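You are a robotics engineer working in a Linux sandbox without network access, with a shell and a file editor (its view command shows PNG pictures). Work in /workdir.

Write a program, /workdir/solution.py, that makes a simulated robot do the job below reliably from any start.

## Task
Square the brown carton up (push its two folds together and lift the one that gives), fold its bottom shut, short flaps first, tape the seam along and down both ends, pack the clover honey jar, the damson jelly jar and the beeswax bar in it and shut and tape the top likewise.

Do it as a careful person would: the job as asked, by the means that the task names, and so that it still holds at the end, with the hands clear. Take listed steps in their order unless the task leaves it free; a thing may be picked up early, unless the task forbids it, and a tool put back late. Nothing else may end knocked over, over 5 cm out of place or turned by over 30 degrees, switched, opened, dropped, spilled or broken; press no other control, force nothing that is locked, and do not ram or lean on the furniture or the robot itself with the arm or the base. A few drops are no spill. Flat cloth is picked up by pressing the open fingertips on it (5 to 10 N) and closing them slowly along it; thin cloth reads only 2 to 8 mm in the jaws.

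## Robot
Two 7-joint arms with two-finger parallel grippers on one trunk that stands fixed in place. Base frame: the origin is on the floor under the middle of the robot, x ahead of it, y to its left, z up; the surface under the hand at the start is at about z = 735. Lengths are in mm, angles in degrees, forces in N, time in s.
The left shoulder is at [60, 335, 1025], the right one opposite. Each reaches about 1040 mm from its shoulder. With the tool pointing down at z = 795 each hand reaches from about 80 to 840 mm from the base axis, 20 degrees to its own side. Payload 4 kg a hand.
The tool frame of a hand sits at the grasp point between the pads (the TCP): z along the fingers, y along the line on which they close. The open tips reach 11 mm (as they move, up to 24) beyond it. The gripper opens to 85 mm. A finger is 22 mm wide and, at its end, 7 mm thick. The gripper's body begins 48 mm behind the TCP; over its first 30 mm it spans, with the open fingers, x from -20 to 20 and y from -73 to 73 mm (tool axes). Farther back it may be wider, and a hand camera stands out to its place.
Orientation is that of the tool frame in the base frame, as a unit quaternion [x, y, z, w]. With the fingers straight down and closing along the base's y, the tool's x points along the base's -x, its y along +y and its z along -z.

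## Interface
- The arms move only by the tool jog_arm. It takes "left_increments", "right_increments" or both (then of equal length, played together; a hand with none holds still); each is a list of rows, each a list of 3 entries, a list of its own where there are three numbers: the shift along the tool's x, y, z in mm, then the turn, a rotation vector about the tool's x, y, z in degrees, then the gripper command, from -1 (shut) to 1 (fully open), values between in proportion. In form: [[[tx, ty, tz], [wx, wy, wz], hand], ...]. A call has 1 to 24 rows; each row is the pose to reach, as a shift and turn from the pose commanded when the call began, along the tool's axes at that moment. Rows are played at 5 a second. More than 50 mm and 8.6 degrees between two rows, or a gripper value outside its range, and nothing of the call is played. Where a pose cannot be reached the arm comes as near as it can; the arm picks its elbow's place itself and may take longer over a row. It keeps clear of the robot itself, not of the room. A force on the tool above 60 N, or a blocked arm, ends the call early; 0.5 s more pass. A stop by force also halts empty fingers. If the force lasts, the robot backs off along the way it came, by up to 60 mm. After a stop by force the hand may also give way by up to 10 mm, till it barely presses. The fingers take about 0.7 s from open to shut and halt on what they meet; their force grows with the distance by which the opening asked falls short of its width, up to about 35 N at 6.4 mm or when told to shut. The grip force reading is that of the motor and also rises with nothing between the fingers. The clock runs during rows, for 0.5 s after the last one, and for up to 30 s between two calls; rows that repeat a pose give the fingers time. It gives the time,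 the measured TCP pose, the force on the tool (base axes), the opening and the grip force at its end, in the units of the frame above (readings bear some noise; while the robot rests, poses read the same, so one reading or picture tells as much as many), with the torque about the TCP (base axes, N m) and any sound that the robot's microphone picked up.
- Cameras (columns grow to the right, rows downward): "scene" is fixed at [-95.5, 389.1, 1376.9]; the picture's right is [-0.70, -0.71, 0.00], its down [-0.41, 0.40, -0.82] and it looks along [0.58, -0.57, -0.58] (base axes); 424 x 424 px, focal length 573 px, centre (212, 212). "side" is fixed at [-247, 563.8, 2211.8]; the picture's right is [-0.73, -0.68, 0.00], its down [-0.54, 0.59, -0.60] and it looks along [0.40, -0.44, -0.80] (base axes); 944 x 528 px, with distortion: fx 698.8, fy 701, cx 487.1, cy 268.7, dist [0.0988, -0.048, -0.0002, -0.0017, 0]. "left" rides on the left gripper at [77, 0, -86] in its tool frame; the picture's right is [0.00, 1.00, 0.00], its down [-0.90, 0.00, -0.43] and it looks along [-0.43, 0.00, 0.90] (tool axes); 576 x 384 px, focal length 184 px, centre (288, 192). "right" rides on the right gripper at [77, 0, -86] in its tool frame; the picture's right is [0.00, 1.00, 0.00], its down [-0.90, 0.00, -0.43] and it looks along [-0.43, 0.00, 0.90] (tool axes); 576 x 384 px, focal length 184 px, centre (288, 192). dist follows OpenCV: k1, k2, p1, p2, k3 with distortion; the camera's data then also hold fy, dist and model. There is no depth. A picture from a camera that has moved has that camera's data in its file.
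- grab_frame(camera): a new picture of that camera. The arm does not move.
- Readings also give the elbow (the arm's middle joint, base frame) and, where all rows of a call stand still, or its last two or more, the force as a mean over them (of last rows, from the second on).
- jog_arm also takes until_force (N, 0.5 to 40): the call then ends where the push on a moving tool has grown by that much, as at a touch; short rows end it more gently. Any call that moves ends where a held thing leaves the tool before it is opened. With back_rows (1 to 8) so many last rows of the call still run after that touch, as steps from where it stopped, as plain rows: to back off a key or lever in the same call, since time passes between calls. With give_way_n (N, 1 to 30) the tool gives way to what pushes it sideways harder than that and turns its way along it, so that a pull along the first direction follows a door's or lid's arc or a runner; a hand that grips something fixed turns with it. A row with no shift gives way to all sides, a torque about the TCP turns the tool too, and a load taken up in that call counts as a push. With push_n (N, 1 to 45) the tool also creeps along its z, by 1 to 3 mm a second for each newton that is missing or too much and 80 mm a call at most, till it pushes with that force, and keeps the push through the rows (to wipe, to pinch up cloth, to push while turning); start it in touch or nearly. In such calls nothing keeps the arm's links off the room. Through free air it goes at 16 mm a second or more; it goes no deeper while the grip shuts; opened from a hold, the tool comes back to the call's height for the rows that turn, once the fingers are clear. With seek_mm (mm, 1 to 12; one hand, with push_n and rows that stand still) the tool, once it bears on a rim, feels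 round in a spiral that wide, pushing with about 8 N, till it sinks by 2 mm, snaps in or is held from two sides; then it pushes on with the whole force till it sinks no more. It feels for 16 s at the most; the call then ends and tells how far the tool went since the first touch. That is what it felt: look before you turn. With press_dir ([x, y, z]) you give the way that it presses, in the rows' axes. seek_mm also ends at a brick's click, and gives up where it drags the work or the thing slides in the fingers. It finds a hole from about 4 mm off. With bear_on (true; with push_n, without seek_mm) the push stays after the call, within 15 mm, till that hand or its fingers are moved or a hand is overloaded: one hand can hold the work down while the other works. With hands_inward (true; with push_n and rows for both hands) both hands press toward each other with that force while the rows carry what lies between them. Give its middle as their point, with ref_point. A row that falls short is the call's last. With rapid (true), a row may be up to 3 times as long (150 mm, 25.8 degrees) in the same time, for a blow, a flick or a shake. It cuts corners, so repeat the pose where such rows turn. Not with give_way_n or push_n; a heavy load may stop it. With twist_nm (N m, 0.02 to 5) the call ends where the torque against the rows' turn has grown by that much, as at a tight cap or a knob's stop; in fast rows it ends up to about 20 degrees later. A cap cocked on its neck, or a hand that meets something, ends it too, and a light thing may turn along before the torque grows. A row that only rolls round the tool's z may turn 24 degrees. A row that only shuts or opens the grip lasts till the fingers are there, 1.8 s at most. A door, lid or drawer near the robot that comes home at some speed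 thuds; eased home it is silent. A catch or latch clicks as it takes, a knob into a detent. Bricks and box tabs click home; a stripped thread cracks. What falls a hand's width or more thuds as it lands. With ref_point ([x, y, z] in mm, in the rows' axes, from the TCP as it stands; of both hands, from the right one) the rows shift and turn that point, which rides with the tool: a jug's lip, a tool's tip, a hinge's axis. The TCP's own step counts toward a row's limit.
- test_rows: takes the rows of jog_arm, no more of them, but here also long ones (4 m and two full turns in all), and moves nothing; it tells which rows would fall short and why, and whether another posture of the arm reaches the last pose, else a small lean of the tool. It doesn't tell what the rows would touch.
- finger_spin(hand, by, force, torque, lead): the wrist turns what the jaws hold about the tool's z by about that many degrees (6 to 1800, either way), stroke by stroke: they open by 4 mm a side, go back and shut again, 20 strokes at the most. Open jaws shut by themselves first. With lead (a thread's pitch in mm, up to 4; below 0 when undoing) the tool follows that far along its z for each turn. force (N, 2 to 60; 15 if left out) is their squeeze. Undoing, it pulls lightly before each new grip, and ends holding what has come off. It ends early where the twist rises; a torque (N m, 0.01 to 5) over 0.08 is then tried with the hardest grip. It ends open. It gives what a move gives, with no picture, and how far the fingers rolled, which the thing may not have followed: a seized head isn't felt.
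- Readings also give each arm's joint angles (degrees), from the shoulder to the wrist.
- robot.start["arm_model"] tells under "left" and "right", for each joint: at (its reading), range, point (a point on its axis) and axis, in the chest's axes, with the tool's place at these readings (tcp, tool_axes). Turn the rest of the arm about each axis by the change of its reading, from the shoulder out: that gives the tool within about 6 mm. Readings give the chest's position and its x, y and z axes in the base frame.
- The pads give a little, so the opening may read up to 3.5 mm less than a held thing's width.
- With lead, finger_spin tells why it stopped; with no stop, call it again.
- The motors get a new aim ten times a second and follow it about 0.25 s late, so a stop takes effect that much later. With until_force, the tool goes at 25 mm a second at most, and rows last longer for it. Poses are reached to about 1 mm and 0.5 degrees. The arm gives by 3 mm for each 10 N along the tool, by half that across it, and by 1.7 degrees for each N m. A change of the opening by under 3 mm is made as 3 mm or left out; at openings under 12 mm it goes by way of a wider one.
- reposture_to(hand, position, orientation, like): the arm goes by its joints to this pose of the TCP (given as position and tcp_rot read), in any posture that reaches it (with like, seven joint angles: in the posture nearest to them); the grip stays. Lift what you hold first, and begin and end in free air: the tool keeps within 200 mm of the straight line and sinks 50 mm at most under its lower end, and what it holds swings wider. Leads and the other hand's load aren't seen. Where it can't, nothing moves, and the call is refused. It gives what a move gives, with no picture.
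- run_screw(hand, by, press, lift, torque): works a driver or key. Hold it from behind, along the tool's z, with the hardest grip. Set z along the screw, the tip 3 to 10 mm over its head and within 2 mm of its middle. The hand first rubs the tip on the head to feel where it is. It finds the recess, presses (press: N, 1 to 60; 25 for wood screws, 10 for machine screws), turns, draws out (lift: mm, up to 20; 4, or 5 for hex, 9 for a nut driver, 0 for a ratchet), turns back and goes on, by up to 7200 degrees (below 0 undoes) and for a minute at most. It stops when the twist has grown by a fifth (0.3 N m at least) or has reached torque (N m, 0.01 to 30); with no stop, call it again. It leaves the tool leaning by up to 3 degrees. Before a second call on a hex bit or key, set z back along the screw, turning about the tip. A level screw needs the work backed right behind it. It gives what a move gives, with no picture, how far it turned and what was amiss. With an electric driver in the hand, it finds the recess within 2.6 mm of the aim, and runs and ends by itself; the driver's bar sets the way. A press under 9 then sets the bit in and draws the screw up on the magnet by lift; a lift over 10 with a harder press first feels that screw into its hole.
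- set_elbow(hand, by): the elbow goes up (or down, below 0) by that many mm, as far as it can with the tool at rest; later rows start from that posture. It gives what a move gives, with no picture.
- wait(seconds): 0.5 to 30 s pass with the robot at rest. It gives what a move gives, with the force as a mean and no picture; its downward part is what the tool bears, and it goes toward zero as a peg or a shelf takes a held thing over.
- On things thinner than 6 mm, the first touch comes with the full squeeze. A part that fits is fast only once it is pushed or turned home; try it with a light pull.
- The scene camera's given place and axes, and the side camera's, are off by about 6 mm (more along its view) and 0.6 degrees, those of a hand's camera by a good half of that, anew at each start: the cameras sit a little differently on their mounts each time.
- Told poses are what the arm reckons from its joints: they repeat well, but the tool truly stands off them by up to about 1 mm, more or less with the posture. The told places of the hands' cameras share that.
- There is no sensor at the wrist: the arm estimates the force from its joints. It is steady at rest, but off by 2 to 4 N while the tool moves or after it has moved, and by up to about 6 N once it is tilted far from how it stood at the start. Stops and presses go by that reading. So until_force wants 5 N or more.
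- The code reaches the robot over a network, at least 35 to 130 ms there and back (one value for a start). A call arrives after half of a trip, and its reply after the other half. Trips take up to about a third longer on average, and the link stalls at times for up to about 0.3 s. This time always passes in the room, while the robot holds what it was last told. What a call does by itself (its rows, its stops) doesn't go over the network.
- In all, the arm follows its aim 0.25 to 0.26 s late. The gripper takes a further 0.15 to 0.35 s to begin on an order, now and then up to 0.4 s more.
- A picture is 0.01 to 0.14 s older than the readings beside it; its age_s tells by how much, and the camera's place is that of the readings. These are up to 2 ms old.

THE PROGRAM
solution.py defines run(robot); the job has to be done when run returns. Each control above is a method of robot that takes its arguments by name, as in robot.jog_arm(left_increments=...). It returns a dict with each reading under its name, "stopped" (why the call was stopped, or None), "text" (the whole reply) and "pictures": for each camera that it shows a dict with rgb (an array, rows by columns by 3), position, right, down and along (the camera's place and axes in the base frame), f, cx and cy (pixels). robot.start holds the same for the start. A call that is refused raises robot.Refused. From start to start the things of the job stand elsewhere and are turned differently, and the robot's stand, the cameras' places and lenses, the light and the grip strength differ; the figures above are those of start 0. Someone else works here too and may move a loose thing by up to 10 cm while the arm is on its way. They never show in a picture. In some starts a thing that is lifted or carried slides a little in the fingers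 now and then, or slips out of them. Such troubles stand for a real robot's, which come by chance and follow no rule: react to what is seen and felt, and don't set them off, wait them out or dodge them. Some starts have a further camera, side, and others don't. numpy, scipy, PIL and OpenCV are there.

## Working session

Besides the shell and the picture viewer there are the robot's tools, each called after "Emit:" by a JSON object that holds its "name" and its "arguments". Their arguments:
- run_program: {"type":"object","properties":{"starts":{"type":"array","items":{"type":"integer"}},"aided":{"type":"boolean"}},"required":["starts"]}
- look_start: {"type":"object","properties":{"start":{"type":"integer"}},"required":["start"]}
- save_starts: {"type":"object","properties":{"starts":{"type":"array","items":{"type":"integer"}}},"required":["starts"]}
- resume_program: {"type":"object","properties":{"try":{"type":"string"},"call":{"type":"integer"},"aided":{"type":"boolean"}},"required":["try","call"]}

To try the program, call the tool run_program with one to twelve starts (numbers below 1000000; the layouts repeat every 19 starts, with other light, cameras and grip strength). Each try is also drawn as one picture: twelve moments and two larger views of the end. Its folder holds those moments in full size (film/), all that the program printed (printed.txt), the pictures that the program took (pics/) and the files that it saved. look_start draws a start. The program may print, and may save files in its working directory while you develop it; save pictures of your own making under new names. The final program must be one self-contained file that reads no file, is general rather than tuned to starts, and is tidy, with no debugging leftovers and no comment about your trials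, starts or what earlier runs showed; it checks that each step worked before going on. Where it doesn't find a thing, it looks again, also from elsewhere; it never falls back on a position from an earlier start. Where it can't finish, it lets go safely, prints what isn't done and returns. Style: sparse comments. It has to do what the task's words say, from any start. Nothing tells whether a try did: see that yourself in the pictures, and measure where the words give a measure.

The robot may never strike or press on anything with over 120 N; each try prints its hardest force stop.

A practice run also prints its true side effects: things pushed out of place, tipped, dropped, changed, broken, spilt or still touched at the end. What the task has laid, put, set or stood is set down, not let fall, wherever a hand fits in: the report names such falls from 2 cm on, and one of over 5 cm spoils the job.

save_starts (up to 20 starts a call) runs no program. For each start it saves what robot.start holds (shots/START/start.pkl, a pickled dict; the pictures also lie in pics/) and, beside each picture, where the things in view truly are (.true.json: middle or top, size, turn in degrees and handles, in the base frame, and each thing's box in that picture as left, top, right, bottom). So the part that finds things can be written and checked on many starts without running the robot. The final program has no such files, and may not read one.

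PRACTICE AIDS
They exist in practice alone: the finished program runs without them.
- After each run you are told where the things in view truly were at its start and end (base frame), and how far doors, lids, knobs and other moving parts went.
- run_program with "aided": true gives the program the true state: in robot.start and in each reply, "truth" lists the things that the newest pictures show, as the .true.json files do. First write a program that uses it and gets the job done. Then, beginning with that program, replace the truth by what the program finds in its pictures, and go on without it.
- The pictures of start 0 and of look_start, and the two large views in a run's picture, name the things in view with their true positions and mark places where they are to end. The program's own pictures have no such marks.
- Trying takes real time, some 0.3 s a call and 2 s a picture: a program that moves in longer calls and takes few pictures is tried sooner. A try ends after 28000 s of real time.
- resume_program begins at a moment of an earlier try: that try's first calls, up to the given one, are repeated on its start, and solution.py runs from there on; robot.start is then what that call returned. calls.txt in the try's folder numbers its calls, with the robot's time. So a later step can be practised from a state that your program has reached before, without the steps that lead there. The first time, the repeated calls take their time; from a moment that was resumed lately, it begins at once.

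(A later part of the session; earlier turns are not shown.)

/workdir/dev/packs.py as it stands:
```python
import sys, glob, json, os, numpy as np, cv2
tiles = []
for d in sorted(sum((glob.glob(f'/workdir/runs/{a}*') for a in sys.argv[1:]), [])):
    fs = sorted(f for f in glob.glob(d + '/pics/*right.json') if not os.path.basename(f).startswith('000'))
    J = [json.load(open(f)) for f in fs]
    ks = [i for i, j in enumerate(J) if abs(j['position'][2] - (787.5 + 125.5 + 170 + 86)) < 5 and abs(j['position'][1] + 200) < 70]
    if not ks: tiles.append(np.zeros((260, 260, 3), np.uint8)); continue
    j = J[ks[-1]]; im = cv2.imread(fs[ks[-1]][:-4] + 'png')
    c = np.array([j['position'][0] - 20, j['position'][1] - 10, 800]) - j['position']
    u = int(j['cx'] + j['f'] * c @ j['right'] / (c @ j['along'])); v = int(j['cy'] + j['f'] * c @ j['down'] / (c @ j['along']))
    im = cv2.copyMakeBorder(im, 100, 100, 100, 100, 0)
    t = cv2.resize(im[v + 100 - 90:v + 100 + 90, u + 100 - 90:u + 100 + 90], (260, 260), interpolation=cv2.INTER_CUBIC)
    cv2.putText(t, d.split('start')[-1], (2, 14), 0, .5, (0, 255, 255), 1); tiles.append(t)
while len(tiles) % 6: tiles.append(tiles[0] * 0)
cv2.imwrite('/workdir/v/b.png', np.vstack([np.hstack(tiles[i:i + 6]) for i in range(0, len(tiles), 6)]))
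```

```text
truly, parts that move: brown carton back bottom flap turns from 90 (shut) to 0 (open) degrees: 0 at the start, 0 to 90.3 on the way, 90 at the end; brown carton back wall turns from 90 (shut) to 0 (open) degrees: 178 at the start, 45.9 to 178 on the way, 92 at the end; brown carton right bottom flap turns from 90 (shut) to 0 (open) degrees: -0 at the start, -0 to 148.9 on the way, 89.7 at the end; brown carton right wall turns from 90 (shut) to 0 (open) degrees: 2 at the start, 2 to 134.1 on the way, 88 at the end; brown carton left top flap turns from 90 (shut) to 0 (open) degrees: 0 at the start, 0 to 111.8 on the way, 90 at the end; brown carton left wall turns from 90 (shut) to 0 (open) degrees: 2 at the start, 2 to 134.1 on the way, 88 at the end; brown carton back top flap turns from 90 (shut) to 0 (open) degrees: 0 at the start, -0.4 to 90.3 on the way, 90.3 at the end; brown carton right top flap turns from 90 (shut) to 0 (open) degrees: -0 at the start, -0 to 111.1 on the way, 90 at the end
Trouble at "pack the clover honey jar": stopped in row 4 (left hand): the held thing left the tool; the commanded pose is now the measured one
Done.

start 215: the program ran to its end; ended at 929 s after 446 calls; force stops 0; side effects: none; picture: runs/076_start215/film.png
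truly, at the start (base frame, mm): brown carton middle [392.0, 60.0, 737.0], turned -90.0 degrees; clover honey jar middle [414.0, 227.0, 768.0], turned 62.0 degrees; brown carton inside top [347.0, 60.0, 813.0], turned -90.0 degrees; damson jelly jar middle [560.0, 214.0, 768.0], turned 101.0 degrees; beeswax bar middle [678.0, 147.0, 747.0], turned -32.0 degrees; brown carton back top flap middle [480.0, -91.0, 746.0], turned to 0.0 degrees (shut 90.0, open 0.0); brown carton right top flap middle [476.0, -126.0, 739.0], turned to -0.0 degrees (shut 90.0, open 0.0); brown carton back wall middle [391.0, -90.0, 746.0], turned to 178.0 degrees (shut 90.0, open 0.0); brown carton right wall middle [391.0, -126.0, 739.0], turned to 2.0 degrees (shut 90.0, open 0.0); brown carton front top flap middle [481.0, 59.0, 737.0], turned to 0.0 degrees (shut 90.0, open 0.0); carton leaflet middle [792.0, -161.0, 868.0], turned -79.0 degrees; brown carton left top flap middle [477.0, 94.0, 743.0], turned to 0.0 degrees (shut 90.0, open 0.0); brown carton back bottom flap middle [302.0, -90.0, 746.0], turned to 0.0 degrees (shut 90.0, open 0.0); brown carton right bottom flap middle [306.0, -125.0, 739.0], turned to -0.0 degrees (shut 90.0, open 0.0); brown carton left wall middle [392.0, 95.0, 743.0], turned to 2.0 degrees (shut 90.0, open 0.0); brown carton front bottom flap middle [303.0, 60.0, 737.0], turned to 0.0 degrees (shut 90.0, open 0.0)
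truly, at the end (base frame, mm): brown carton middle [515.0, -175.0, 787.0], turned -67.0 degrees; clover honey jar middle [413.0, -136.0, 775.0], turned 69.0 degrees; brown carton inside top [445.0, -205.0, 743.0], turned -67.0 degrees; damson jelly jar middle [474.0, -278.0, 775.0], turned 110.0 degrees; beeswax bar middle [444.0, -208.0, 754.0], turned -66.0 degrees; brown carton right top flap middle [474.0, -275.0, 834.0], turned to 90.0 degrees (shut 90.0, open 0.0); brown carton right wall middle [490.0, -310.0, 787.0], turned to 88.2 degrees (shut 90.0, open 0.0); red tape gun middle [563.0, -497.0, 764.0], turned 14.0 degrees; brown carton back top flap middle [411.0, -225.0, 838.0], turned to 90.2 degrees (shut 90.0, open 0.0); brown carton left top flap middle [417.0, -139.0, 834.0], turned to 90.0 degrees (shut 90.0, open 0.0); brown carton front top flap middle [480.0, -190.0, 838.0], turned to 90.3 degrees (shut 90.0, open 0.0); brown carton left wall middle [401.0, -105.0, 787.0], turned to 88.2 degrees (shut 90.0, open 0.0); brown carton back wall middle [376.0, -240.0, 787.0], turned to 91.8 degrees (shut 90.0, open 0.0); brown carton right bottom flap middle [474.0, -275.0, 740.0], turned to 89.7 degrees (shut 90.0, open 0.0); brown carton back bottom flap middle [411.0, -225.0, 737.0], turned to 90.0 degrees (shut 90.0, open 0.0); brown carton left bottom flap middle [417.0, -139.0, 740.0], turned to 89.7 degrees (shut 90.0, open 0.0)
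truly, parts that move: brown carton back top flap turns from 90 (shut) to 0 (open) degrees: 0 at the start, -0.3 to 90.3 on the way, 90.2 at the end; brown carton right top flap turns from 90 (shut) to 0 (open) degrees: -0 at the start, -0 to 110.9 on the way, 90 at the end; brown carton back wall turns from 90 (shut) to 0 (open) degrees: 178 at the start, 45.9 to 178 on the way, 91.8 at the end; brown carton right wall turns from 90 (shut) to 0 (open) degrees: 2 at the start, 2 to 134.1 on the way, 88.2 at the end; brown carton front top flap turns from 90 (shut) to 0 (open) degrees: 0 at the start, 0 to 91 on the way, 90.3 at the end; brown carton left top flap turns from 90 (shut) to 0 (open) degrees: 0 at the start, 0 to 111.2 on the way, 90 at the end; brown carton back bottom flap turns from 90 (shut) to 0 (open) degrees: 0 at the start, 0 to 90.3 on the way, 90 at the end; brown carton right bottom flap turns from 90 (shut) to 0 (open) degrees: -0 at the start, -0 to 148.7 on the way, 89.7 at the end
Done.

start 216: the program ran to its end; ended at 971 s after 475 calls; force stops 0; side effects: none; picture: runs/076_start216/film.png
truly, at the start (base frame, mm): brown carton middle [412.0, -151.0, 737.0], turned -90.0 degrees; clover honey jar middle [482.0, 173.0, 768.0], turned -95.0 degrees; brown carton inside top [367.0, -151.0, 813.0], turned -90.0 degrees; damson jelly jar middle [558.0, 68.0, 768.0], turned 1.0 degrees; beeswax bar middle [346.0, 61.0, 747.0], turned 84.0 degrees; brown carton back top flap middle [500.0, -302.0, 746.0], turned to 0.0 degrees (shut 90.0, open 0.0); brown carton back wall middle [411.0, -301.0, 746.0], turned to 178.0 degrees (shut 90.0, open 0.0); red tape gun middle [444.0, -513.0, 764.0], turned 5.0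 degrees; carton leaflet middle [759.0, -200.0, 868.0], turned -90.0 degrees; brown carton front top flap middle [501.0, -152.0, 737.0], turned to 0.0 degrees (shut 90.0, open 0.0); brown carton back bottom flap middle [322.0, -300.0, 746.0], turned to 0.0 degrees (shut 90.0, open 0.0); brown carton left top flap middle [497.0, -117.0, 743.0], turned to 0.0 degrees (shut 90.0, open 0.0); brown carton left wall middle [412.0, -116.0, 743.0], turned to 2.0 degrees (shut 90.0, open 0.0); brown carton front bottom flap middle [323.0, -150.0, 737.0], turned to 0.0 degrees (shut 90.0, open 0.0); brown carton left bottom flap middle [327.0, -115.0, 743.0], turned to 0.0 degrees (shut 90.0, open 0.0)
truly, at the end (base frame, mm): brown carton middle [516.0, -174.0, 787.0], turned -67.0 degrees; clover honey jar middle [415.0, -134.0, 775.0], turned -87.0 degrees; brown carton inside top [445.0, -204.0, 743.0], turned -67.0 degrees; damson jelly jar middle [477.0, -277.0, 775.0], turned 9.0 degrees; beeswax bar middle [446.0, -207.0, 754.0], turned 113.0 degrees; brown carton right top flap middle [474.0, -275.0, 834.0], turned to 90.0 degrees (shut 90.0, open 0.0); red tape gun middle [444.0, -513.0, 764.0], turned 5.0 degrees; brown carton right wall middle [490.0, -309.0, 787.0], turned to 87.6 degrees (shut 90.0, open 0.0); brown carton back top flap middle [412.0, -224.0, 838.0], turned to 90.3 degrees (shut 90.0, open 0.0); brown carton left top flap middle [418.0, -138.0, 834.0], turned to 90.0 degrees (shut 90.0, open 0.0); brown carton front top flap middle [480.0, -189.0, 838.0], turned to 90.3 degrees (shut 90.0, open 0.0); brown carton left wall middle [402.0, -104.0, 787.0], turned to 87.6 degrees (shut 90.0, open 0.0); brown carton back wall middle [377.0, -239.0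, 787.0], turned to 92.4 degrees (shut 90.0, open 0.0); brown carton back bottom flap middle [412.0, -224.0, 737.0], turned to 90.0 degrees (shut 90.0, open 0.0); brown carton left bottom flap middle [418.0, -138.0, 740.0], turned to 89.7 degrees (shut 90.0, open 0.0); brown carton front bottom flap middle [480.0, -189.0, 737.0], turned to 90.0 degrees (shut 90.0, open 0.0)
truly, parts that move: brown carton back top flap turns from 90 (shut) to 0 (open) degrees: 0 at the start, 0 to 90.3 on the way, 90.3 at the end; brown carton back wall turns from 90 (shut) to 0 (open) degrees: 178 at the start, 46.7 to 178 on the way, 92.4 at the end; brown carton front top flap turns from 90 (shut) to 0 (open) degrees: 0 at the start, 0 to 90.9 on the way, 90.3 at the end; brown carton back bottom flap turns from 90 (shut) to 0 (open) degrees: 0 at the start, 0 to 90.3 on the way, 90 at the end; brown carton left top flap turns from 90 (shut) to 0 (open) degrees: 0 at the start, 0 to 111.8 on the way, 90 at the end; brown carton left wall turns from 90 (shut) to 0 (open) degrees: 2 at the start, 2 to 133.3 on the way, 87.6 at the end; brown carton front bottom flap turns from 90 (shut) to 0 (open) degrees: 0 at the start, 0 to 90.3 on the way, 90 at the end; brown carton left bottom flap turns from 90 (shut) to 0 (open) degrees: 0 at the start, -0.2 to 149.4 on the way, 89.7 at the end
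Done.

start 217: the program ran to its end; ended at 934 s after 454 calls; force stops 0; side effects: none; picture: runs/076_start217/film.png
truly, at the start (base frame, mm): brown carton middle [345.0, -27.0, 737.0], turned -76.0 degrees; clover honey jar middle [443.0, 163.0, 768.0], turned -12.0 degrees; brown carton inside top [302.0, -38.0, 813.0], turned -76.0 degrees; damson jelly jar middle [595.0, -20.0, 768.0], turned -171.0 degrees; beeswax bar middle [561.0, 97.0, 747.0], turned 168.0 degrees; brown carton back top flap middle [468.0, -151.0, 746.0], turned to 0.0 degrees (shut 90.0, open 0.0); brown carton right top flap middle [473.0, -186.0, 739.0], turned to -0.0 degrees (shut 90.0, open 0.0); carton leaflet middle [748.0, -127.0, 868.0], turned -92.0 degrees; brown carton back wall middle [382.0, -172.0, 746.0], turned to 178.0 degrees (shut 90.0, open 0.0); brown carton right wall middle [390.0, -207.0, 739.0], turned to 2.0 degrees (shut 90.0, open 0.0); brown carton front top flap middle [431.0, -5.0, 737.0], turned to 0.0 degrees (shut 90.0, open 0.0); brown carton left top flap middle [419.0, 28.0, 743.0], turned to 0.0 degrees (shut 90.0, open 0.0); brown carton back bottom flap middle [295.0, -194.0, 746.0], turned to 0.0 degrees (shut 90.0, open 0.0); brown carton right bottom flap middle [308.0, -227.0, 739.0], turned to -0.0 degrees (shut 90.0, open 0.0); brown carton left wall middle [337.0, 7.0, 743.0], turned to 2.0 degrees (shut 90.0, open 0.0); brown carton front bottom flap middle [259.0, -48.0, 737.0], turned to 0.0 degrees (shut 90.0, open 0.0)
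truly, at the end (base frame, mm): brown carton middle [516.0, -174.0, 787.0], turned -67.0 degrees; clover honey jar middle [415.0, -135.0, 775.0], turned -5.0 degrees; brown carton inside top [445.0, -204.0, 743.0], turned -67.0 degrees; damson jelly jar middle [474.0, -277.0, 775.0], turned -163.0 degrees; beeswax bar middle [444.0, -206.0, 754.0], turned 113.0 degrees; brown carton right top flap middle [473.0, -275.0, 834.0], turned to 90.0 degrees (shut 90.0, open 0.0); brown carton right wall middle [489.0, -310.0, 787.0], turned to 87.5 degrees (shut 90.0, open 0.0); red tape gun middle [568.0, -547.0, 764.0], turned 5.0 degrees; brown carton back top flap middle [412.0, -225.0, 838.0], turned to 90.3 degrees (shut 90.0, open 0.0); brown carton left top flap middle [419.0, -138.0, 834.0], turned to 90.0 degrees (shut 90.0, open 0.0); brown carton front top flap middle [480.0, -189.0, 838.0], turned to 90.3 degrees (shut 90.0, open 0.0); brown carton left wall middle [403.0, -104.0, 787.0], turned to 87.5 degrees (shut 90.0, open 0.0); brown carton back wall middle [376.0, -239.0, 787.0], turned to 92.5 degrees (shut 90.0, open 0.0); brown carton back bottom flap middle [412.0, -225.0, 737.0], turned to 90.0 degrees (shut 90.0, open 0.0); brown carton left bottom flap middle [419.0, -138.0, 740.0], turned to 89.7 degrees (shut 90.0, open 0.0); brown carton front bottom flap middle [480.0, -189.0, 737.0], turned to 90.0 degrees (shut 90.0, open 0.0)
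truly, parts that move: brown carton back top flap turns from 90 (shut) to 0 (open) degrees: 0 at the start, -0.1 to 90.3 on the way, 90.3 at the end; brown carton right top flap turns from 90 (shut) to 0 (open) degrees: -0 at the start, -0 to 111 on the way, 90 at the end; brown carton back wall turns from 90 (shut) to 0 (open) degrees: 178 at the start, 47.4 to 178 on the way, 92.5 at the end; brown carton right wall turns from 90 (shut) to 0 (open) degrees: 2 at the start, 2 to 132.6 on the way, 87.5 at the end; brown carton front top flap turns from 90 (shut) to 0 (open) degrees: 0 at the start, 0 to 90.9 on the way, 90.3 at the end; brown carton left top flap turns from 90 (shut) to 0 (open) degrees: 0 at the start, 0 to 111.7 on the way, 90 at the end; brown carton back bottom flap turns from 90 (shut) to 0 (open) degrees: 0 at the start, 0 to 90.3 on the way, 90 at the end; brown carton right bottom flap turns from 90 (shut) to 0 (open) degrees: -0 at the start, -0.1 to 148.3 on the way, 89.7 at the end
Done.

start 218: the program ran to its end; ended at 1083 s after 497 calls; force stops 0; side effects: none; picture: runs/076_start218/film.png
truly, at the start (base frame, mm): clover honey jar middle [478.0, -9.0, 768.0], turned 118.0 degrees; brown carton inside top [352.0, -276.0, 813.0], turned -56.0 degrees; damson jelly jar middle [334.0, -8.0, 768.0], turned 57.0 degrees; beeswax bar middle [634.0, 49.0, 747.0], turned -162.0 degrees; red tape gun middle [472.0, -614.0, 764.0], turned -11.0 degrees; brown carton right bottom flap middle [423.0, -451.0, 739.0], turned to -0.0 degrees (shut 90.0, open 0.0); brown carton back bottom flap middle [400.0, -424.0, 746.0], turned to 0.0 degrees (shut 90.0, open 0.0); brown carton back wall middle [473.0,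 -374.0, 746.0], turned to 178.0 degrees (shut 90.0, open 0.0); brown carton back top flap middle [547.0, -324.0, 746.0], turned to 0.0 degrees (shut 90.0, open 0.0); carton leaflet middle [784.0, -342.0, 868.0], turned -91.0 degrees; brown carton front bottom flap middle [315.0, -301.0, 737.0], turned to 0.0 degrees (shut 90.0, open 0.0)
truly, at the end (base frame, mm): brown carton middle [515.0, -174.0, 787.0], turned -66.0 degrees; brown carton inside top [445.0, -205.0, 743.0], turned -66.0 degrees; damson jelly jar middle [480.0, -278.0, 775.0], turned 66.0 degrees; beeswax bar middle [447.0, -208.0, 754.0], turned 114.0 degrees; brown carton right top flap middle [474.0, -275.0, 834.0], turned to 90.0 degrees (shut 90.0, open 0.0); brown carton right wall middle [490.0, -309.0, 787.0], turned to 88.3 degrees (shut 90.0, open 0.0); red tape gun middle [472.0, -614.0, 764.0], turned -11.0 degrees; brown carton back top flap middle [411.0, -224.0, 838.0], turned to 90.3 degrees (shut 90.0, open 0.0); brown carton left top flap middle [417.0, -139.0, 834.0], turned to 90.0 degrees (shut 90.0, open 0.0); brown carton front top flap middle [480.0, -189.0, 838.0], turned to 90.3 degrees (shut 90.0, open 0.0); brown carton left wall middle [401.0, -104.0, 787.0], turned to 88.3 degrees (shut 90.0, open 0.0); brown carton back wall middle [376.0, -239.0, 787.0], turned to 91.7 degrees (shut 90.0, open 0.0); brown carton right bottom flap middle [474.0, -275.0, 740.0], turned to 89.7 degrees (shut 90.0, open 0.0); carton leaflet middle [784.0, -342.0, 868.0], turned -91.0 degrees; brown carton back bottom flap middle [411.0, -224.0, 737.0], turned to 90.0 degrees (shut 90.0, open 0.0); brown carton left bottom flap middle [417.0, -139.0, 740.0], turned to 89.7 degrees (shut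 90.0, open 0.0)
truly, parts that move: brown carton right bottom flap turns from 90 (shut) to 0 (open) degrees: -0 at the start, -0 to 149.3 on the way, 89.7 at the end; brown carton back bottom flap turns from 90 (shut) to 0 (open) degrees: 0 at the start, 0 to 90.3 on the way, 90 at the end; brown carton back wall turns from 90 (shut) to 0 (open) degrees: 178 at the start, 45.7 to 178 on the way, 91.7 at the end; brown carton back top flap turns from 90 (shut) to 0 (open) degrees: 0 at the start, -0.1 to 90.3 on the way, 90.3 at the end; brown carton front bottom flap turns from 90 (shut) to 0 (open) degrees: 0 at the start, 0 to 90.3 on the way, 90 at the end; brown carton left bottom flap turns from 90 (shut) to 0 (open) degrees: 0 at the start, 0 to 149.3 on the way, 89.7 at the end; brown carton left wall turns from 90 (shut) to 0 (open) degrees: 2 at the start, 2 to 134.3 on the way, 88.3 at the end; brown carton front top flap turns from 90 (shut) to 0 (open) degrees: 0 at the start, 0 to 91.1 on the way, 90.3 at the end
Done.

start 219: the program ran to its end; ended at 933 s after 448 calls; force stops 0; side effects: none; picture: runs/076_start219/film.png
truly, at the start (base frame, mm): brown carton middle [417.0, -99.0, 737.0], turned -63.0 degrees; clover honey jar middle [469.0, 111.0, 768.0], turned 164.0 degrees; brown carton inside top [378.0, -119.0, 813.0], turned -63.0 degrees; damson jelly jar middle [293.0, 125.0, 768.0], turned 174.0 degrees; beeswax bar middle [527.0, 252.0, 747.0], turned 30.0 degrees; brown carton back wall middle [486.0, -232.0, 746.0], turned to 178.0 degrees (shut 90.0, open 0.0); brown carton back bottom flap middle [406.0, -273.0, 746.0], turned to 0.0 degrees (shut 90.0, open 0.0); brown carton back top flap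 middle [565.0, -192.0, 746.0], turned to 0.0 degrees (shut 90.0, open 0.0); brown carton front bottom flap middle [338.0, -139.0, 737.0], turned to 0.0 degrees (shut 90.0, open 0.0); brown carton front top flap middle [496.0, -58.0, 737.0], turned to 0.0 degrees (shut 90.0, open 0.0); brown carton left wall middle [401.0, -68.0, 743.0], turned to 2.0 degrees (shut 90.0, open 0.0); red tape gun middle [511.0, -469.0, 764.0], turned 3.0 degrees; brown carton left bottom flap middle [326.0, -106.0, 743.0], turned to 0.0 degrees (shut 90.0, open 0.0); brown carton left top flap middle [477.0, -29.0, 743.0], turned to 0.0 degrees (shut 90.0, open 0.0); carton leaflet middle [759.0, -150.0, 868.0], turned -90.0 degrees
truly, at the end (base frame, mm): brown carton middle [515.0, -174.0, 787.0], turned -67.0 degrees; clover honey jar middle [414.0, -136.0, 775.0], turned 173.0 degrees; brown carton inside top [444.0, -204.0, 743.0], turned -67.0 degrees; damson jelly jar middle [475.0, -277.0, 775.0], turned -163.0 degrees; beeswax bar middle [445.0, -207.0, 754.0], turned 113.0 degrees; brown carton right top flap middle [473.0, -275.0, 834.0], turned to 90.0 degrees (shut 90.0, open 0.0); red tape gun middle [510.0, -470.0, 764.0], turned 4.0 degrees; brown carton right wall middle [489.0, -310.0, 787.0], turned to 87.5 degrees (shut 90.0, open 0.0); brown carton back top flap middle [411.0, -225.0, 838.0], turned to 90.2 degrees (shut 90.0, open 0.0); brown carton left top flap middle [418.0, -139.0, 834.0], turned to 90.0 degrees (shut 90.0, open 0.0); brown carton front top flap middle [480.0, -189.0, 838.0], turned to 90.3 degrees (shut 90.0, open 0.0); brown carton left wall middle [402.0, -104.0, 787.0], turned to 87.5 degrees (shut 90.0, open 0.0); brown carton back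 wall middle [376.0, -240.0, 787.0], turned to 92.5 degrees (shut 90.0, open 0.0); brown carton back bottom flap middle [411.0, -225.0, 737.0], turned to 90.0 degrees (shut 90.0, open 0.0); brown carton left bottom flap middle [418.0, -139.0, 740.0], turned to 89.7 degrees (shut 90.0, open 0.0); brown carton front bottom flap middle [480.0, -189.0, 737.0], turned to 90.0 degrees (shut 90.0, open 0.0)
truly, parts that move: brown carton back wall turns from 90 (shut) to 0 (open) degrees: 178 at the start, 47.2 to 178 on the way, 92.5 at the end; brown carton back bottom flap turns from 90 (shut) to 0 (open) degrees: 0 at the start, 0 to 90.4 on the way, 90 at the end; brown carton back top flap turns from 90 (shut) to 0 (open) degrees: 0 at the start, -0.1 to 90.3 on the way, 90.2 at the end; brown carton front bottom flap turns from 90 (shut) to 0 (open) degrees: 0 at the start, 0 to 90.4 on the way, 90 at the end; brown carton front top flap turns from 90 (shut) to 0 (open) degrees: 0 at the start, -0.2 to 90.9 on the way, 90.3 at the end; brown carton left wall turns from 90 (shut) to 0 (open) degrees: 2 at the start, 2 to 132.8 on the way, 87.5 at the end; brown carton left bottom flap turns from 90 (shut) to 0 (open) degrees: 0 at the start, -0.3 to 148.7 on the way, 89.7 at the end; brown carton left top flap turns from 90 (shut) to 0 (open) degrees: 0 at the start, 0 to 110.7 on the way, 90 at the end
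Done.

start 220: the program ran to its end; ended at 910 s after 436 calls; force stops 0; side effects: none; picture: runs/076_start220/film.png
truly, at the start (base frame, mm): brown carton middle [480.0, -205.0, 737.0], turned -90.0 degrees; clover honey jar middle [343.0, 15.0, 768.0], turned 177.0 degrees; brown carton inside top [435.0, -205.0, 813.0], turned -90.0 degrees; damson jelly jar middle [483.0, 87.0, 768.0], turned 68.0 degrees; beeswax bar middle [649.0, 0.0, 747.0], turned 41.0 degrees; brown carton back top flap middle [569.0, -355.0, 746.0], turned to 0.0 degrees (shut 90.0, open 0.0); brown carton back wall middle [480.0, -355.0, 746.0], turned to 178.0 degrees (shut 90.0, open 0.0); brown carton back bottom flap middle [391.0, -355.0, 746.0], turned to 0.0 degrees (shut 90.0, open 0.0); red tape gun middle [494.0, -613.0, 764.0], turned 5.0 degrees; carton leaflet middle [809.0, -300.0, 868.0], turned -90.0 degrees; brown carton front top flap middle [569.0, -205.0, 737.0], turned to 0.0 degrees (shut 90.0, open 0.0); brown carton left top flap middle [565.0, -170.0, 743.0], turned to 0.0 degrees (shut 90.0, open 0.0); brown carton left wall middle [480.0, -170.0, 743.0], turned to 2.0 degrees (shut 90.0, open 0.0); brown carton front bottom flap middle [391.0, -205.0, 737.0], turned to 0.0 degrees (shut 90.0, open 0.0); brown carton left bottom flap middle [395.0, -170.0, 743.0], turned to 0.0 degrees (shut 90.0, open 0.0)
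truly, at the end (base frame, mm): brown carton middle [515.0, -174.0, 787.0], turned -66.0 degrees; clover honey jar middle [413.0, -134.0, 775.0], turned -175.0 degrees; brown carton inside top [445.0, -205.0, 743.0], turned -66.0 degrees; damson jelly jar middle [476.0, -275.0, 775.0], turned 77.0 degrees; beeswax bar middle [445.0, -205.0, 754.0], turned -66.0 degrees; brown carton right top flap middle [474.0, -274.0, 834.0], turned to 90.0 degrees (shut 90.0, open 0.0); brown carton right wall middle [490.0, -309.0, 787.0], turned to 88.7 degrees (shut 90.0, open 0.0); red tape gun middle [495.0, -609.0, 764.0], turned 5.0 degrees; brown carton back top flap middle [410.0, -223.0, 838.0], turned to 90.3 degrees (shut 90.0, open 0.0); brown carton left top flap middle [416.0, -138.0, 834.0], turned to 90.0 degrees (shut 90.0, open 0.0); brown carton front top flap middle [480.0, -189.0, 838.0], turned to 90.3 degrees (shut 90.0, open 0.0); brown carton left wall middle [400.0, -104.0, 787.0], turned to 88.7 degrees (shut 90.0, open 0.0); brown carton back wall middle [375.0, -239.0, 787.0], turned to 91.3 degrees (shut 90.0, open 0.0); brown carton back bottom flap middle [410.0, -223.0, 737.0], turned to 90.0 degrees (shut 90.0, open 0.0); brown carton left bottom flap middle [416.0, -138.0, 740.0], turned to 89.7 degrees (shut 90.0, open 0.0); brown carton front bottom flap middle [480.0, -189.0, 737.0], turned to 90.0 degrees (shut 90.0, open 0.0)
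truly, parts that move: brown carton back top flap turns from 90 (shut) to 0 (open) degrees: 0 at the start, 0 to 90.3 on the way, 90.3 at the end; brown carton back wall turns from 90 (shut) to 0 (open) degrees: 178 at the start, 45.7 to 178 on the way, 91.3 at the end; brown carton back bottom flap turns from 90 (shut) to 0 (open) degrees: 0 at the start, 0 to 90.3 on the way, 90 at the end; brown carton front top flap turns from 90 (shut) to 0 (open) degrees: 0 at the start, 0 to 91.2 on the way, 90.3 at the end; brown carton left top flap turns from 90 (shut) to 0 (open) degrees: 0 at the start, 0 to 110.8 on the way, 90 at the end; brown carton left wall turns from 90 (shut) to 0 (open) degrees: 2 at the start, 2 to 134.3 on the way, 88.7 at the end; brown carton front bottom flap turns from 90 (shut) to 0 (open) degrees: 0 at the start, 0 to 90.3 on the way, 90 at the end; brown carton left bottom flap turns from 90 (shut) to 0 (open) degrees: 0 at the start, 0 to 149.4 on the way, 89.7 at the end
Done.

start 221: the program ran to its end; ended at 1051 s after 501 calls; force stops 0; side effects: none; picture: runs/076_start221/film.png
truly, at the start (base frame, mm): brown carton middle [343.0, -1.0, 737.0], turned -69.0 degrees; clover honey jar middle [313.0, 308.0, 768.0], turned 173.0 degrees; brown carton inside top [302.0, -17.0, 813.0], turned -69.0 degrees; damson jelly jar middle [415.0, 241.0, 768.0], turned -74.0 degrees; beeswax bar middle [520.0, 132.0, 747.0], turned 82.0 degrees; brown carton back wall middle [397.0, -141.0, 746.0], turned to 178.0 degrees (shut 90.0, open 0.0); brown carton left wall middle [331.0, 32.0, 743.0], turned to 2.0 degrees (shut 90.0, open 0.0); brown carton front top flap middle [426.0, 31.0, 737.0], turned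 to 0.0 degrees (shut 90.0, open 0.0); brown carton back top flap middle [480.0, -109.0, 746.0], turned to 0.0 degrees (shut 90.0, open 0.0); brown carton left top flap middle [410.0, 63.0, 743.0], turned to 0.0 degrees (shut 90.0, open 0.0); brown carton front bottom flap middle [261.0, -33.0, 737.0], turned to 0.0 degrees (shut 90.0, open 0.0); brown carton back bottom flap middle [314.0, -172.0, 746.0], turned to 0.0 degrees (shut 90.0, open 0.0); brown carton left bottom flap middle [252.0, 2.0, 743.0], turned to 0.0 degrees (shut 90.0, open 0.0); carton leaflet middle [684.0, -97.0, 868.0], turned -92.0 degrees
truly, at the end (base frame, mm): brown carton middle [515.0, -174.0, 787.0], turned -67.0 degrees; clover honey jar middle [415.0, -135.0, 775.0], turned -179.0 degrees; brown carton inside top [445.0, -204.0, 743.0], turned -67.0 degrees; damson jelly jar middle [475.0, -277.0, 775.0], turned -66.0 degrees; beeswax bar middle [446.0, -207.0, 754.0], turned 113.0 degrees; brown carton right top flap middle [473.0, -275.0, 834.0], turned to 90.0 degrees (shut 90.0, open 0.0); red tape gun middle [508.0, -447.0, 764.0], turned 24.0 degrees; brown carton right wall middle [490.0, -310.0, 787.0], turned to 87.5 degrees (shut 90.0, open 0.0); brown carton back top flap middle [412.0, -225.0, 838.0], turned to 90.3 degrees (shut 90.0, open 0.0); brown carton left top flap middle [419.0, -138.0, 834.0], turned to 90.0 degrees (shut 90.0, open 0.0); brown carton front top flap middle [480.0, -189.0, 838.0], turned to 90.3 degrees (shut 90.0, open 0.0); brown carton left wall middle [402.0, -104.0, 787.0], turned to 87.5 degrees (shut 90.0, open 0.0); brown carton back wall middle [376.0, -240.0, 787.0], turned to 92.5 degrees (shut 90.0, open 0.0); carton leaflet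 middle [685.0, -97.0, 868.0], turned -92.0 degrees; brown carton back bottom flap middle [412.0, -225.0, 737.0], turned to 90.0 degrees (shut 90.0, open 0.0); brown carton left bottom flap middle [419.0, -138.0, 740.0], turned to 89.7 degrees (shut 90.0, open 0.0)
truly, parts that move: brown carton back wall turns from 90 (shut) to 0 (open) degrees: 178 at the start, 48 to 178 on the way, 92.5 at the end; brown carton left wall turns from 90 (shut) to 0 (open) degrees: 2 at the start, 2 to 132 on the way, 87.5 at the end; brown carton front top flap turns from 90 (shut) to 0 (open) degrees: 0 at the start, -1.2 to 90.9 on the way, 90.3 at the end; brown carton back top flap turns from 90 (shut) to 0 (open) degrees: 0 at the start, -0.3 to 90.3 on the way, 90.3 at the end; brown carton left top flap turns from 90 (shut) to 0 (open) degrees: 0 at the start, 0 to 110.9 on the way, 90 at the end; brown carton front bottom flap turns from 90 (shut) to 0 (open) degrees: 0 at the start, -0.1 to 90.3 on the way, 90 at the end; brown carton back bottom flap turns from 90 (shut) to 0 (open) degrees: 0 at the start, -0.2 to 90.3 on the way, 90 at the end; brown carton left bottom flap turns from 90 (shut) to 0 (open) degrees: 0 at the start, 0 to 147.2 on the way, 89.7 at the end
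Trouble at "tape the bottom": stopped in row 7 (right hand): the held thing left the tool; the commanded pose is now the measured one
Done.

start 222: the program ran to its end; ended at 955 s after 468 calls; force stops 0; side effects: none; picture: runs/076_start222/film.png
truly, at the start (base frame, mm): brown carton middle [472.0, -126.0, 737.0], turned -116.0 degrees; clover honey jar middle [563.0, 66.0, 768.0], turned -37.0 degrees; brown carton inside top [432.0, -106.0, 813.0], turned -116.0 degrees; damson jelly jar middle [414.0, 99.0, 768.0], turned 169.0 degrees; beeswax bar middle [667.0, 196.0, 747.0], turned -54.0 degrees; brown carton back top flap middle [486.0, -300.0, 746.0], turned to 0.0 degrees (shut 90.0, open 0.0); brown carton back wall middle [406.0, -261.0, 746.0], turned to 178.0 degrees (shut 90.0, open 0.0); brown carton front top flap middle [552.0, -165.0, 737.0], turned to 0.0 degrees (shut 90.0, open 0.0); brown carton left top flap middle [564.0, -132.0, 743.0], turned to 0.0 degrees (shut 90.0, open 0.0); brown carton back bottom flap middle [326.0, -222.0, 746.0], turned to 0.0 degrees (shut 90.0, open 0.0); brown carton left wall middle [487.0, -94.0, 743.0], turned to 2.0 degrees (shut 90.0, open 0.0); brown carton front bottom flap middle [392.0, -87.0, 737.0], turned to 0.0 degrees (shut 90.0, open 0.0); brown carton left bottom flap middle [411.0, -57.0, 743.0], turned to 0.0 degrees (shut 90.0, open 0.0); carton leaflet middle [746.0, -117.0, 868.0], turned -82.0 degrees; red tape gun middle [531.0, -538.0, 764.0], turned -14.0 degrees
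truly, at the end (base frame, mm): brown carton middle [515.0, -174.0, 787.0], turned -67.0 degrees; clover honey jar middle [413.0, -136.0, 775.0], turned 46.0 degrees; brown carton inside top [444.0, -204.0, 743.0], turned -67.0 degrees; damson jelly jar middle [474.0, -275.0, 775.0], turned 178.0 degrees; beeswax bar middle [444.0, -206.0, 754.0], turned -67.0 degrees; brown carton right top flap middle [473.0, -275.0, 834.0], turned to 90.0 degrees (shut 90.0, open 0.0); red tape gun middle [531.0, -537.0, 764.0], turned -14.0 degrees; brown carton right wall middle [489.0, -310.0, 787.0], turned to 87.5 degrees (shut 90.0, open 0.0); brown carton back top flap middle [411.0, -225.0, 838.0], turned to 90.3 degrees (shut 90.0, open 0.0); brown carton left top flap middle [418.0, -138.0, 834.0], turned to 90.0 degrees (shut 90.0, open 0.0); brown carton front top flap middle [480.0, -189.0, 838.0], turned to 90.3 degrees (shut 90.0, open 0.0); brown carton left wall middle [402.0, -104.0, 787.0], turned to 87.5 degrees (shut 90.0, open 0.0); brown carton back wall middle [376.0, -239.0, 787.0], turned to 92.5 degrees (shut 90.0, open 0.0); brown carton back bottom flap middle [411.0, -225.0, 737.0], turned to 90.0 degrees (shut 90.0, open 0.0); brown carton left bottom flap middle [418.0, -138.0, 740.0], turned to 89.7 degrees (shut 90.0, open 0.0); brown carton front bottom flap middle [480.0, -189.0, 737.0], turned to 90.0 degrees (shut 90.0, open 0.0)
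truly, parts that move: brown carton back top flap turns from 90 (shut) to 0 (open) degrees: 0 at the start, 0 to 90.3 on the way, 90.3 at the end; brown carton back wall turns from 90 (shut) to 0 (open) degrees: 178 at the start, 46.7 to 178 on the way, 92.5 at the end; brown carton front top flap turns from 90 (shut) to 0 (open) degrees: 0 at the start, -0.1 to 90.9 on the way, 90.3 at the end; brown carton left top flap turns from 90 (shut) to 0 (open) degrees: 0 at the start, 0 to 111.4 on the way, 90 at the end; brown carton back bottom flap turns from 90 (shut) to 0 (open) degrees: 0 at the start, 0 to 90.3 on the way, 90 at the end; brown carton left wall turns from 90 (shut) to 0 (open) degrees: 2 at the start, 2 to 133.3 on the way, 87.5 at the end; brown carton front bottom flap turns from 90 (shut) to 0 (open) degrees: 0 at the start, 0 to 90.3 on the way, 90 at the end; brown carton left bottom flap turns from 90 (shut) to 0 (open) degrees: 0 at the start, 0 to 149.3 on the way, 89.7 at the end
Done.

start 223: the program ran to its end; ended at 920 s after 444 calls; force stops 0; side effects: none; picture: runs/076_start223/film.png
truly, at the start (base frame, mm): clover honey jar middle [436.0, 174.0, 768.0], turned -170.0 degrees; brown carton inside top [310.0, -205.0, 813.0], turned -17.0 degrees; damson jelly jar middle [426.0, 15.0, 768.0], turned -87.0 degrees; beeswax bar middle [337.0, 189.0, 747.0], turned 137.0 degrees; brown carton back bottom flap middle [441.0, -290.0, 746.0], turned to 0.0 degrees (shut 90.0, open 0.0); brown carton back wall middle [466.0, -205.0, 746.0], turned to 178.0 degrees (shut 90.0, open 0.0); brown carton right bottom flap middle [476.0, -296.0, 739.0], turned to -0.0 degrees (shut 90.0, open 0.0); brown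 carton back top flap middle [492.0, -120.0, 746.0], turned to 0.0 degrees (shut 90.0, open 0.0); carton leaflet middle [723.0, -143.0, 868.0], turned -97.0 degrees; brown carton front bottom flap middle [297.0, -247.0, 737.0], turned to 0.0 degrees (shut 90.0, open 0.0); brown carton left bottom flap middle [265.0, -233.0, 743.0], turned to 0.0 degrees (shut 90.0, open 0.0); brown carton left wall middle [289.0, -152.0, 743.0], turned to 2.0 degrees (shut 90.0, open 0.0); brown carton front top flap middle [348.0, -77.0, 737.0], turned to 0.0 degrees (shut 90.0, open 0.0); brown carton left top flap middle [313.0, -71.0, 743.0], turned to 0.0 degrees (shut 90.0, open 0.0); red tape gun middle [387.0, -609.0, 764.0], turned 11.0 degrees
truly, at the end (base frame, mm): brown carton middle [515.0, -174.0, 787.0], turned -67.0 degrees; clover honey jar middle [415.0, -136.0, 775.0], turned -162.0 degrees; brown carton inside top [444.0, -204.0, 743.0], turned -67.0 degrees; damson jelly jar middle [475.0, -277.0, 775.0], turned -79.0 degrees; beeswax bar middle [445.0, -207.0, 754.0], turned 113.0 degrees; brown carton right top flap middle [473.0, -275.0, 834.0], turned to 90.0 degrees (shut 90.0, open 0.0); brown carton right wall middle [489.0, -310.0, 787.0], turned to 87.5 degrees (shut 90.0, open 0.0); red tape gun middle [387.0, -610.0, 764.0], turned 11.0 degrees; brown carton back top flap middle [411.0, -225.0, 838.0], turned to 90.3 degrees (shut 90.0, open 0.0); brown carton left top flap middle [418.0, -138.0, 834.0], turned to 90.0 degrees (shut 90.0, open 0.0); brown carton front top flap middle [480.0, -189.0, 838.0], turned to 90.3 degrees (shut 90.0, open 0.0); brown carton left wall middle [402.0, -104.0, 787.0], turned to 87.5 degrees (shut 90.0, open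 0.0); brown carton back wall middle [376.0, -239.0, 787.0], turned to 92.5 degrees (shut 90.0, open 0.0); brown carton right bottom flap middle [473.0, -275.0, 740.0], turned to 89.7 degrees (shut 90.0, open 0.0); brown carton back bottom flap middle [411.0, -225.0, 737.0], turned to 90.0 degrees (shut 90.0, open 0.0); brown carton left bottom flap middle [418.0, -138.0, 740.0], turned to 89.7 degrees (shut 90.0, open 0.0)
truly, parts that move: brown carton back bottom flap turns from 90 (shut) to 0 (open) degrees: 0 at the start, 0 to 90.3 on the way, 90 at the end; brown carton back wall turns from 90 (shut) to 0 (open) degrees: 178 at the start, 46.7 to 178 on the way, 92.5 at the end; brown carton right bottom flap turns from 90 (shut) to 0 (open) degrees: -0 at the start, -0.3 to 148.9 on the way, 89.7 at the end; brown carton back top flap turns from 90 (shut) to 0 (open) degrees: 0 at the start, -0.2 to 90.3 on the way, 90.3 at the end; brown carton front bottom flap turns from 90 (shut) to 0 (open) degrees: 0 at the start, 0 to 90.3 on the way, 90 at the end; brown carton left bottom flap turns from 90 (shut) to 0 (open) degrees: 0 at the start, -0.3 to 150.4 on the way, 89.7 at the end; brown carton left wall turns from 90 (shut) to 0 (open) degrees: 2 at the start, 2 to 133.3 on the way, 87.5 at the end; brown carton front top flap turns from 90 (shut) to 0 (open) degrees: 0 at the start, 0 to 90.9 on the way, 90.3 at the end
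Done.
```

```bash
cd /workdir/dev; python tapes.py 076; python packs.py 076; cmp ../solution.py ../sol075.py && echo same
```

```text
same
```

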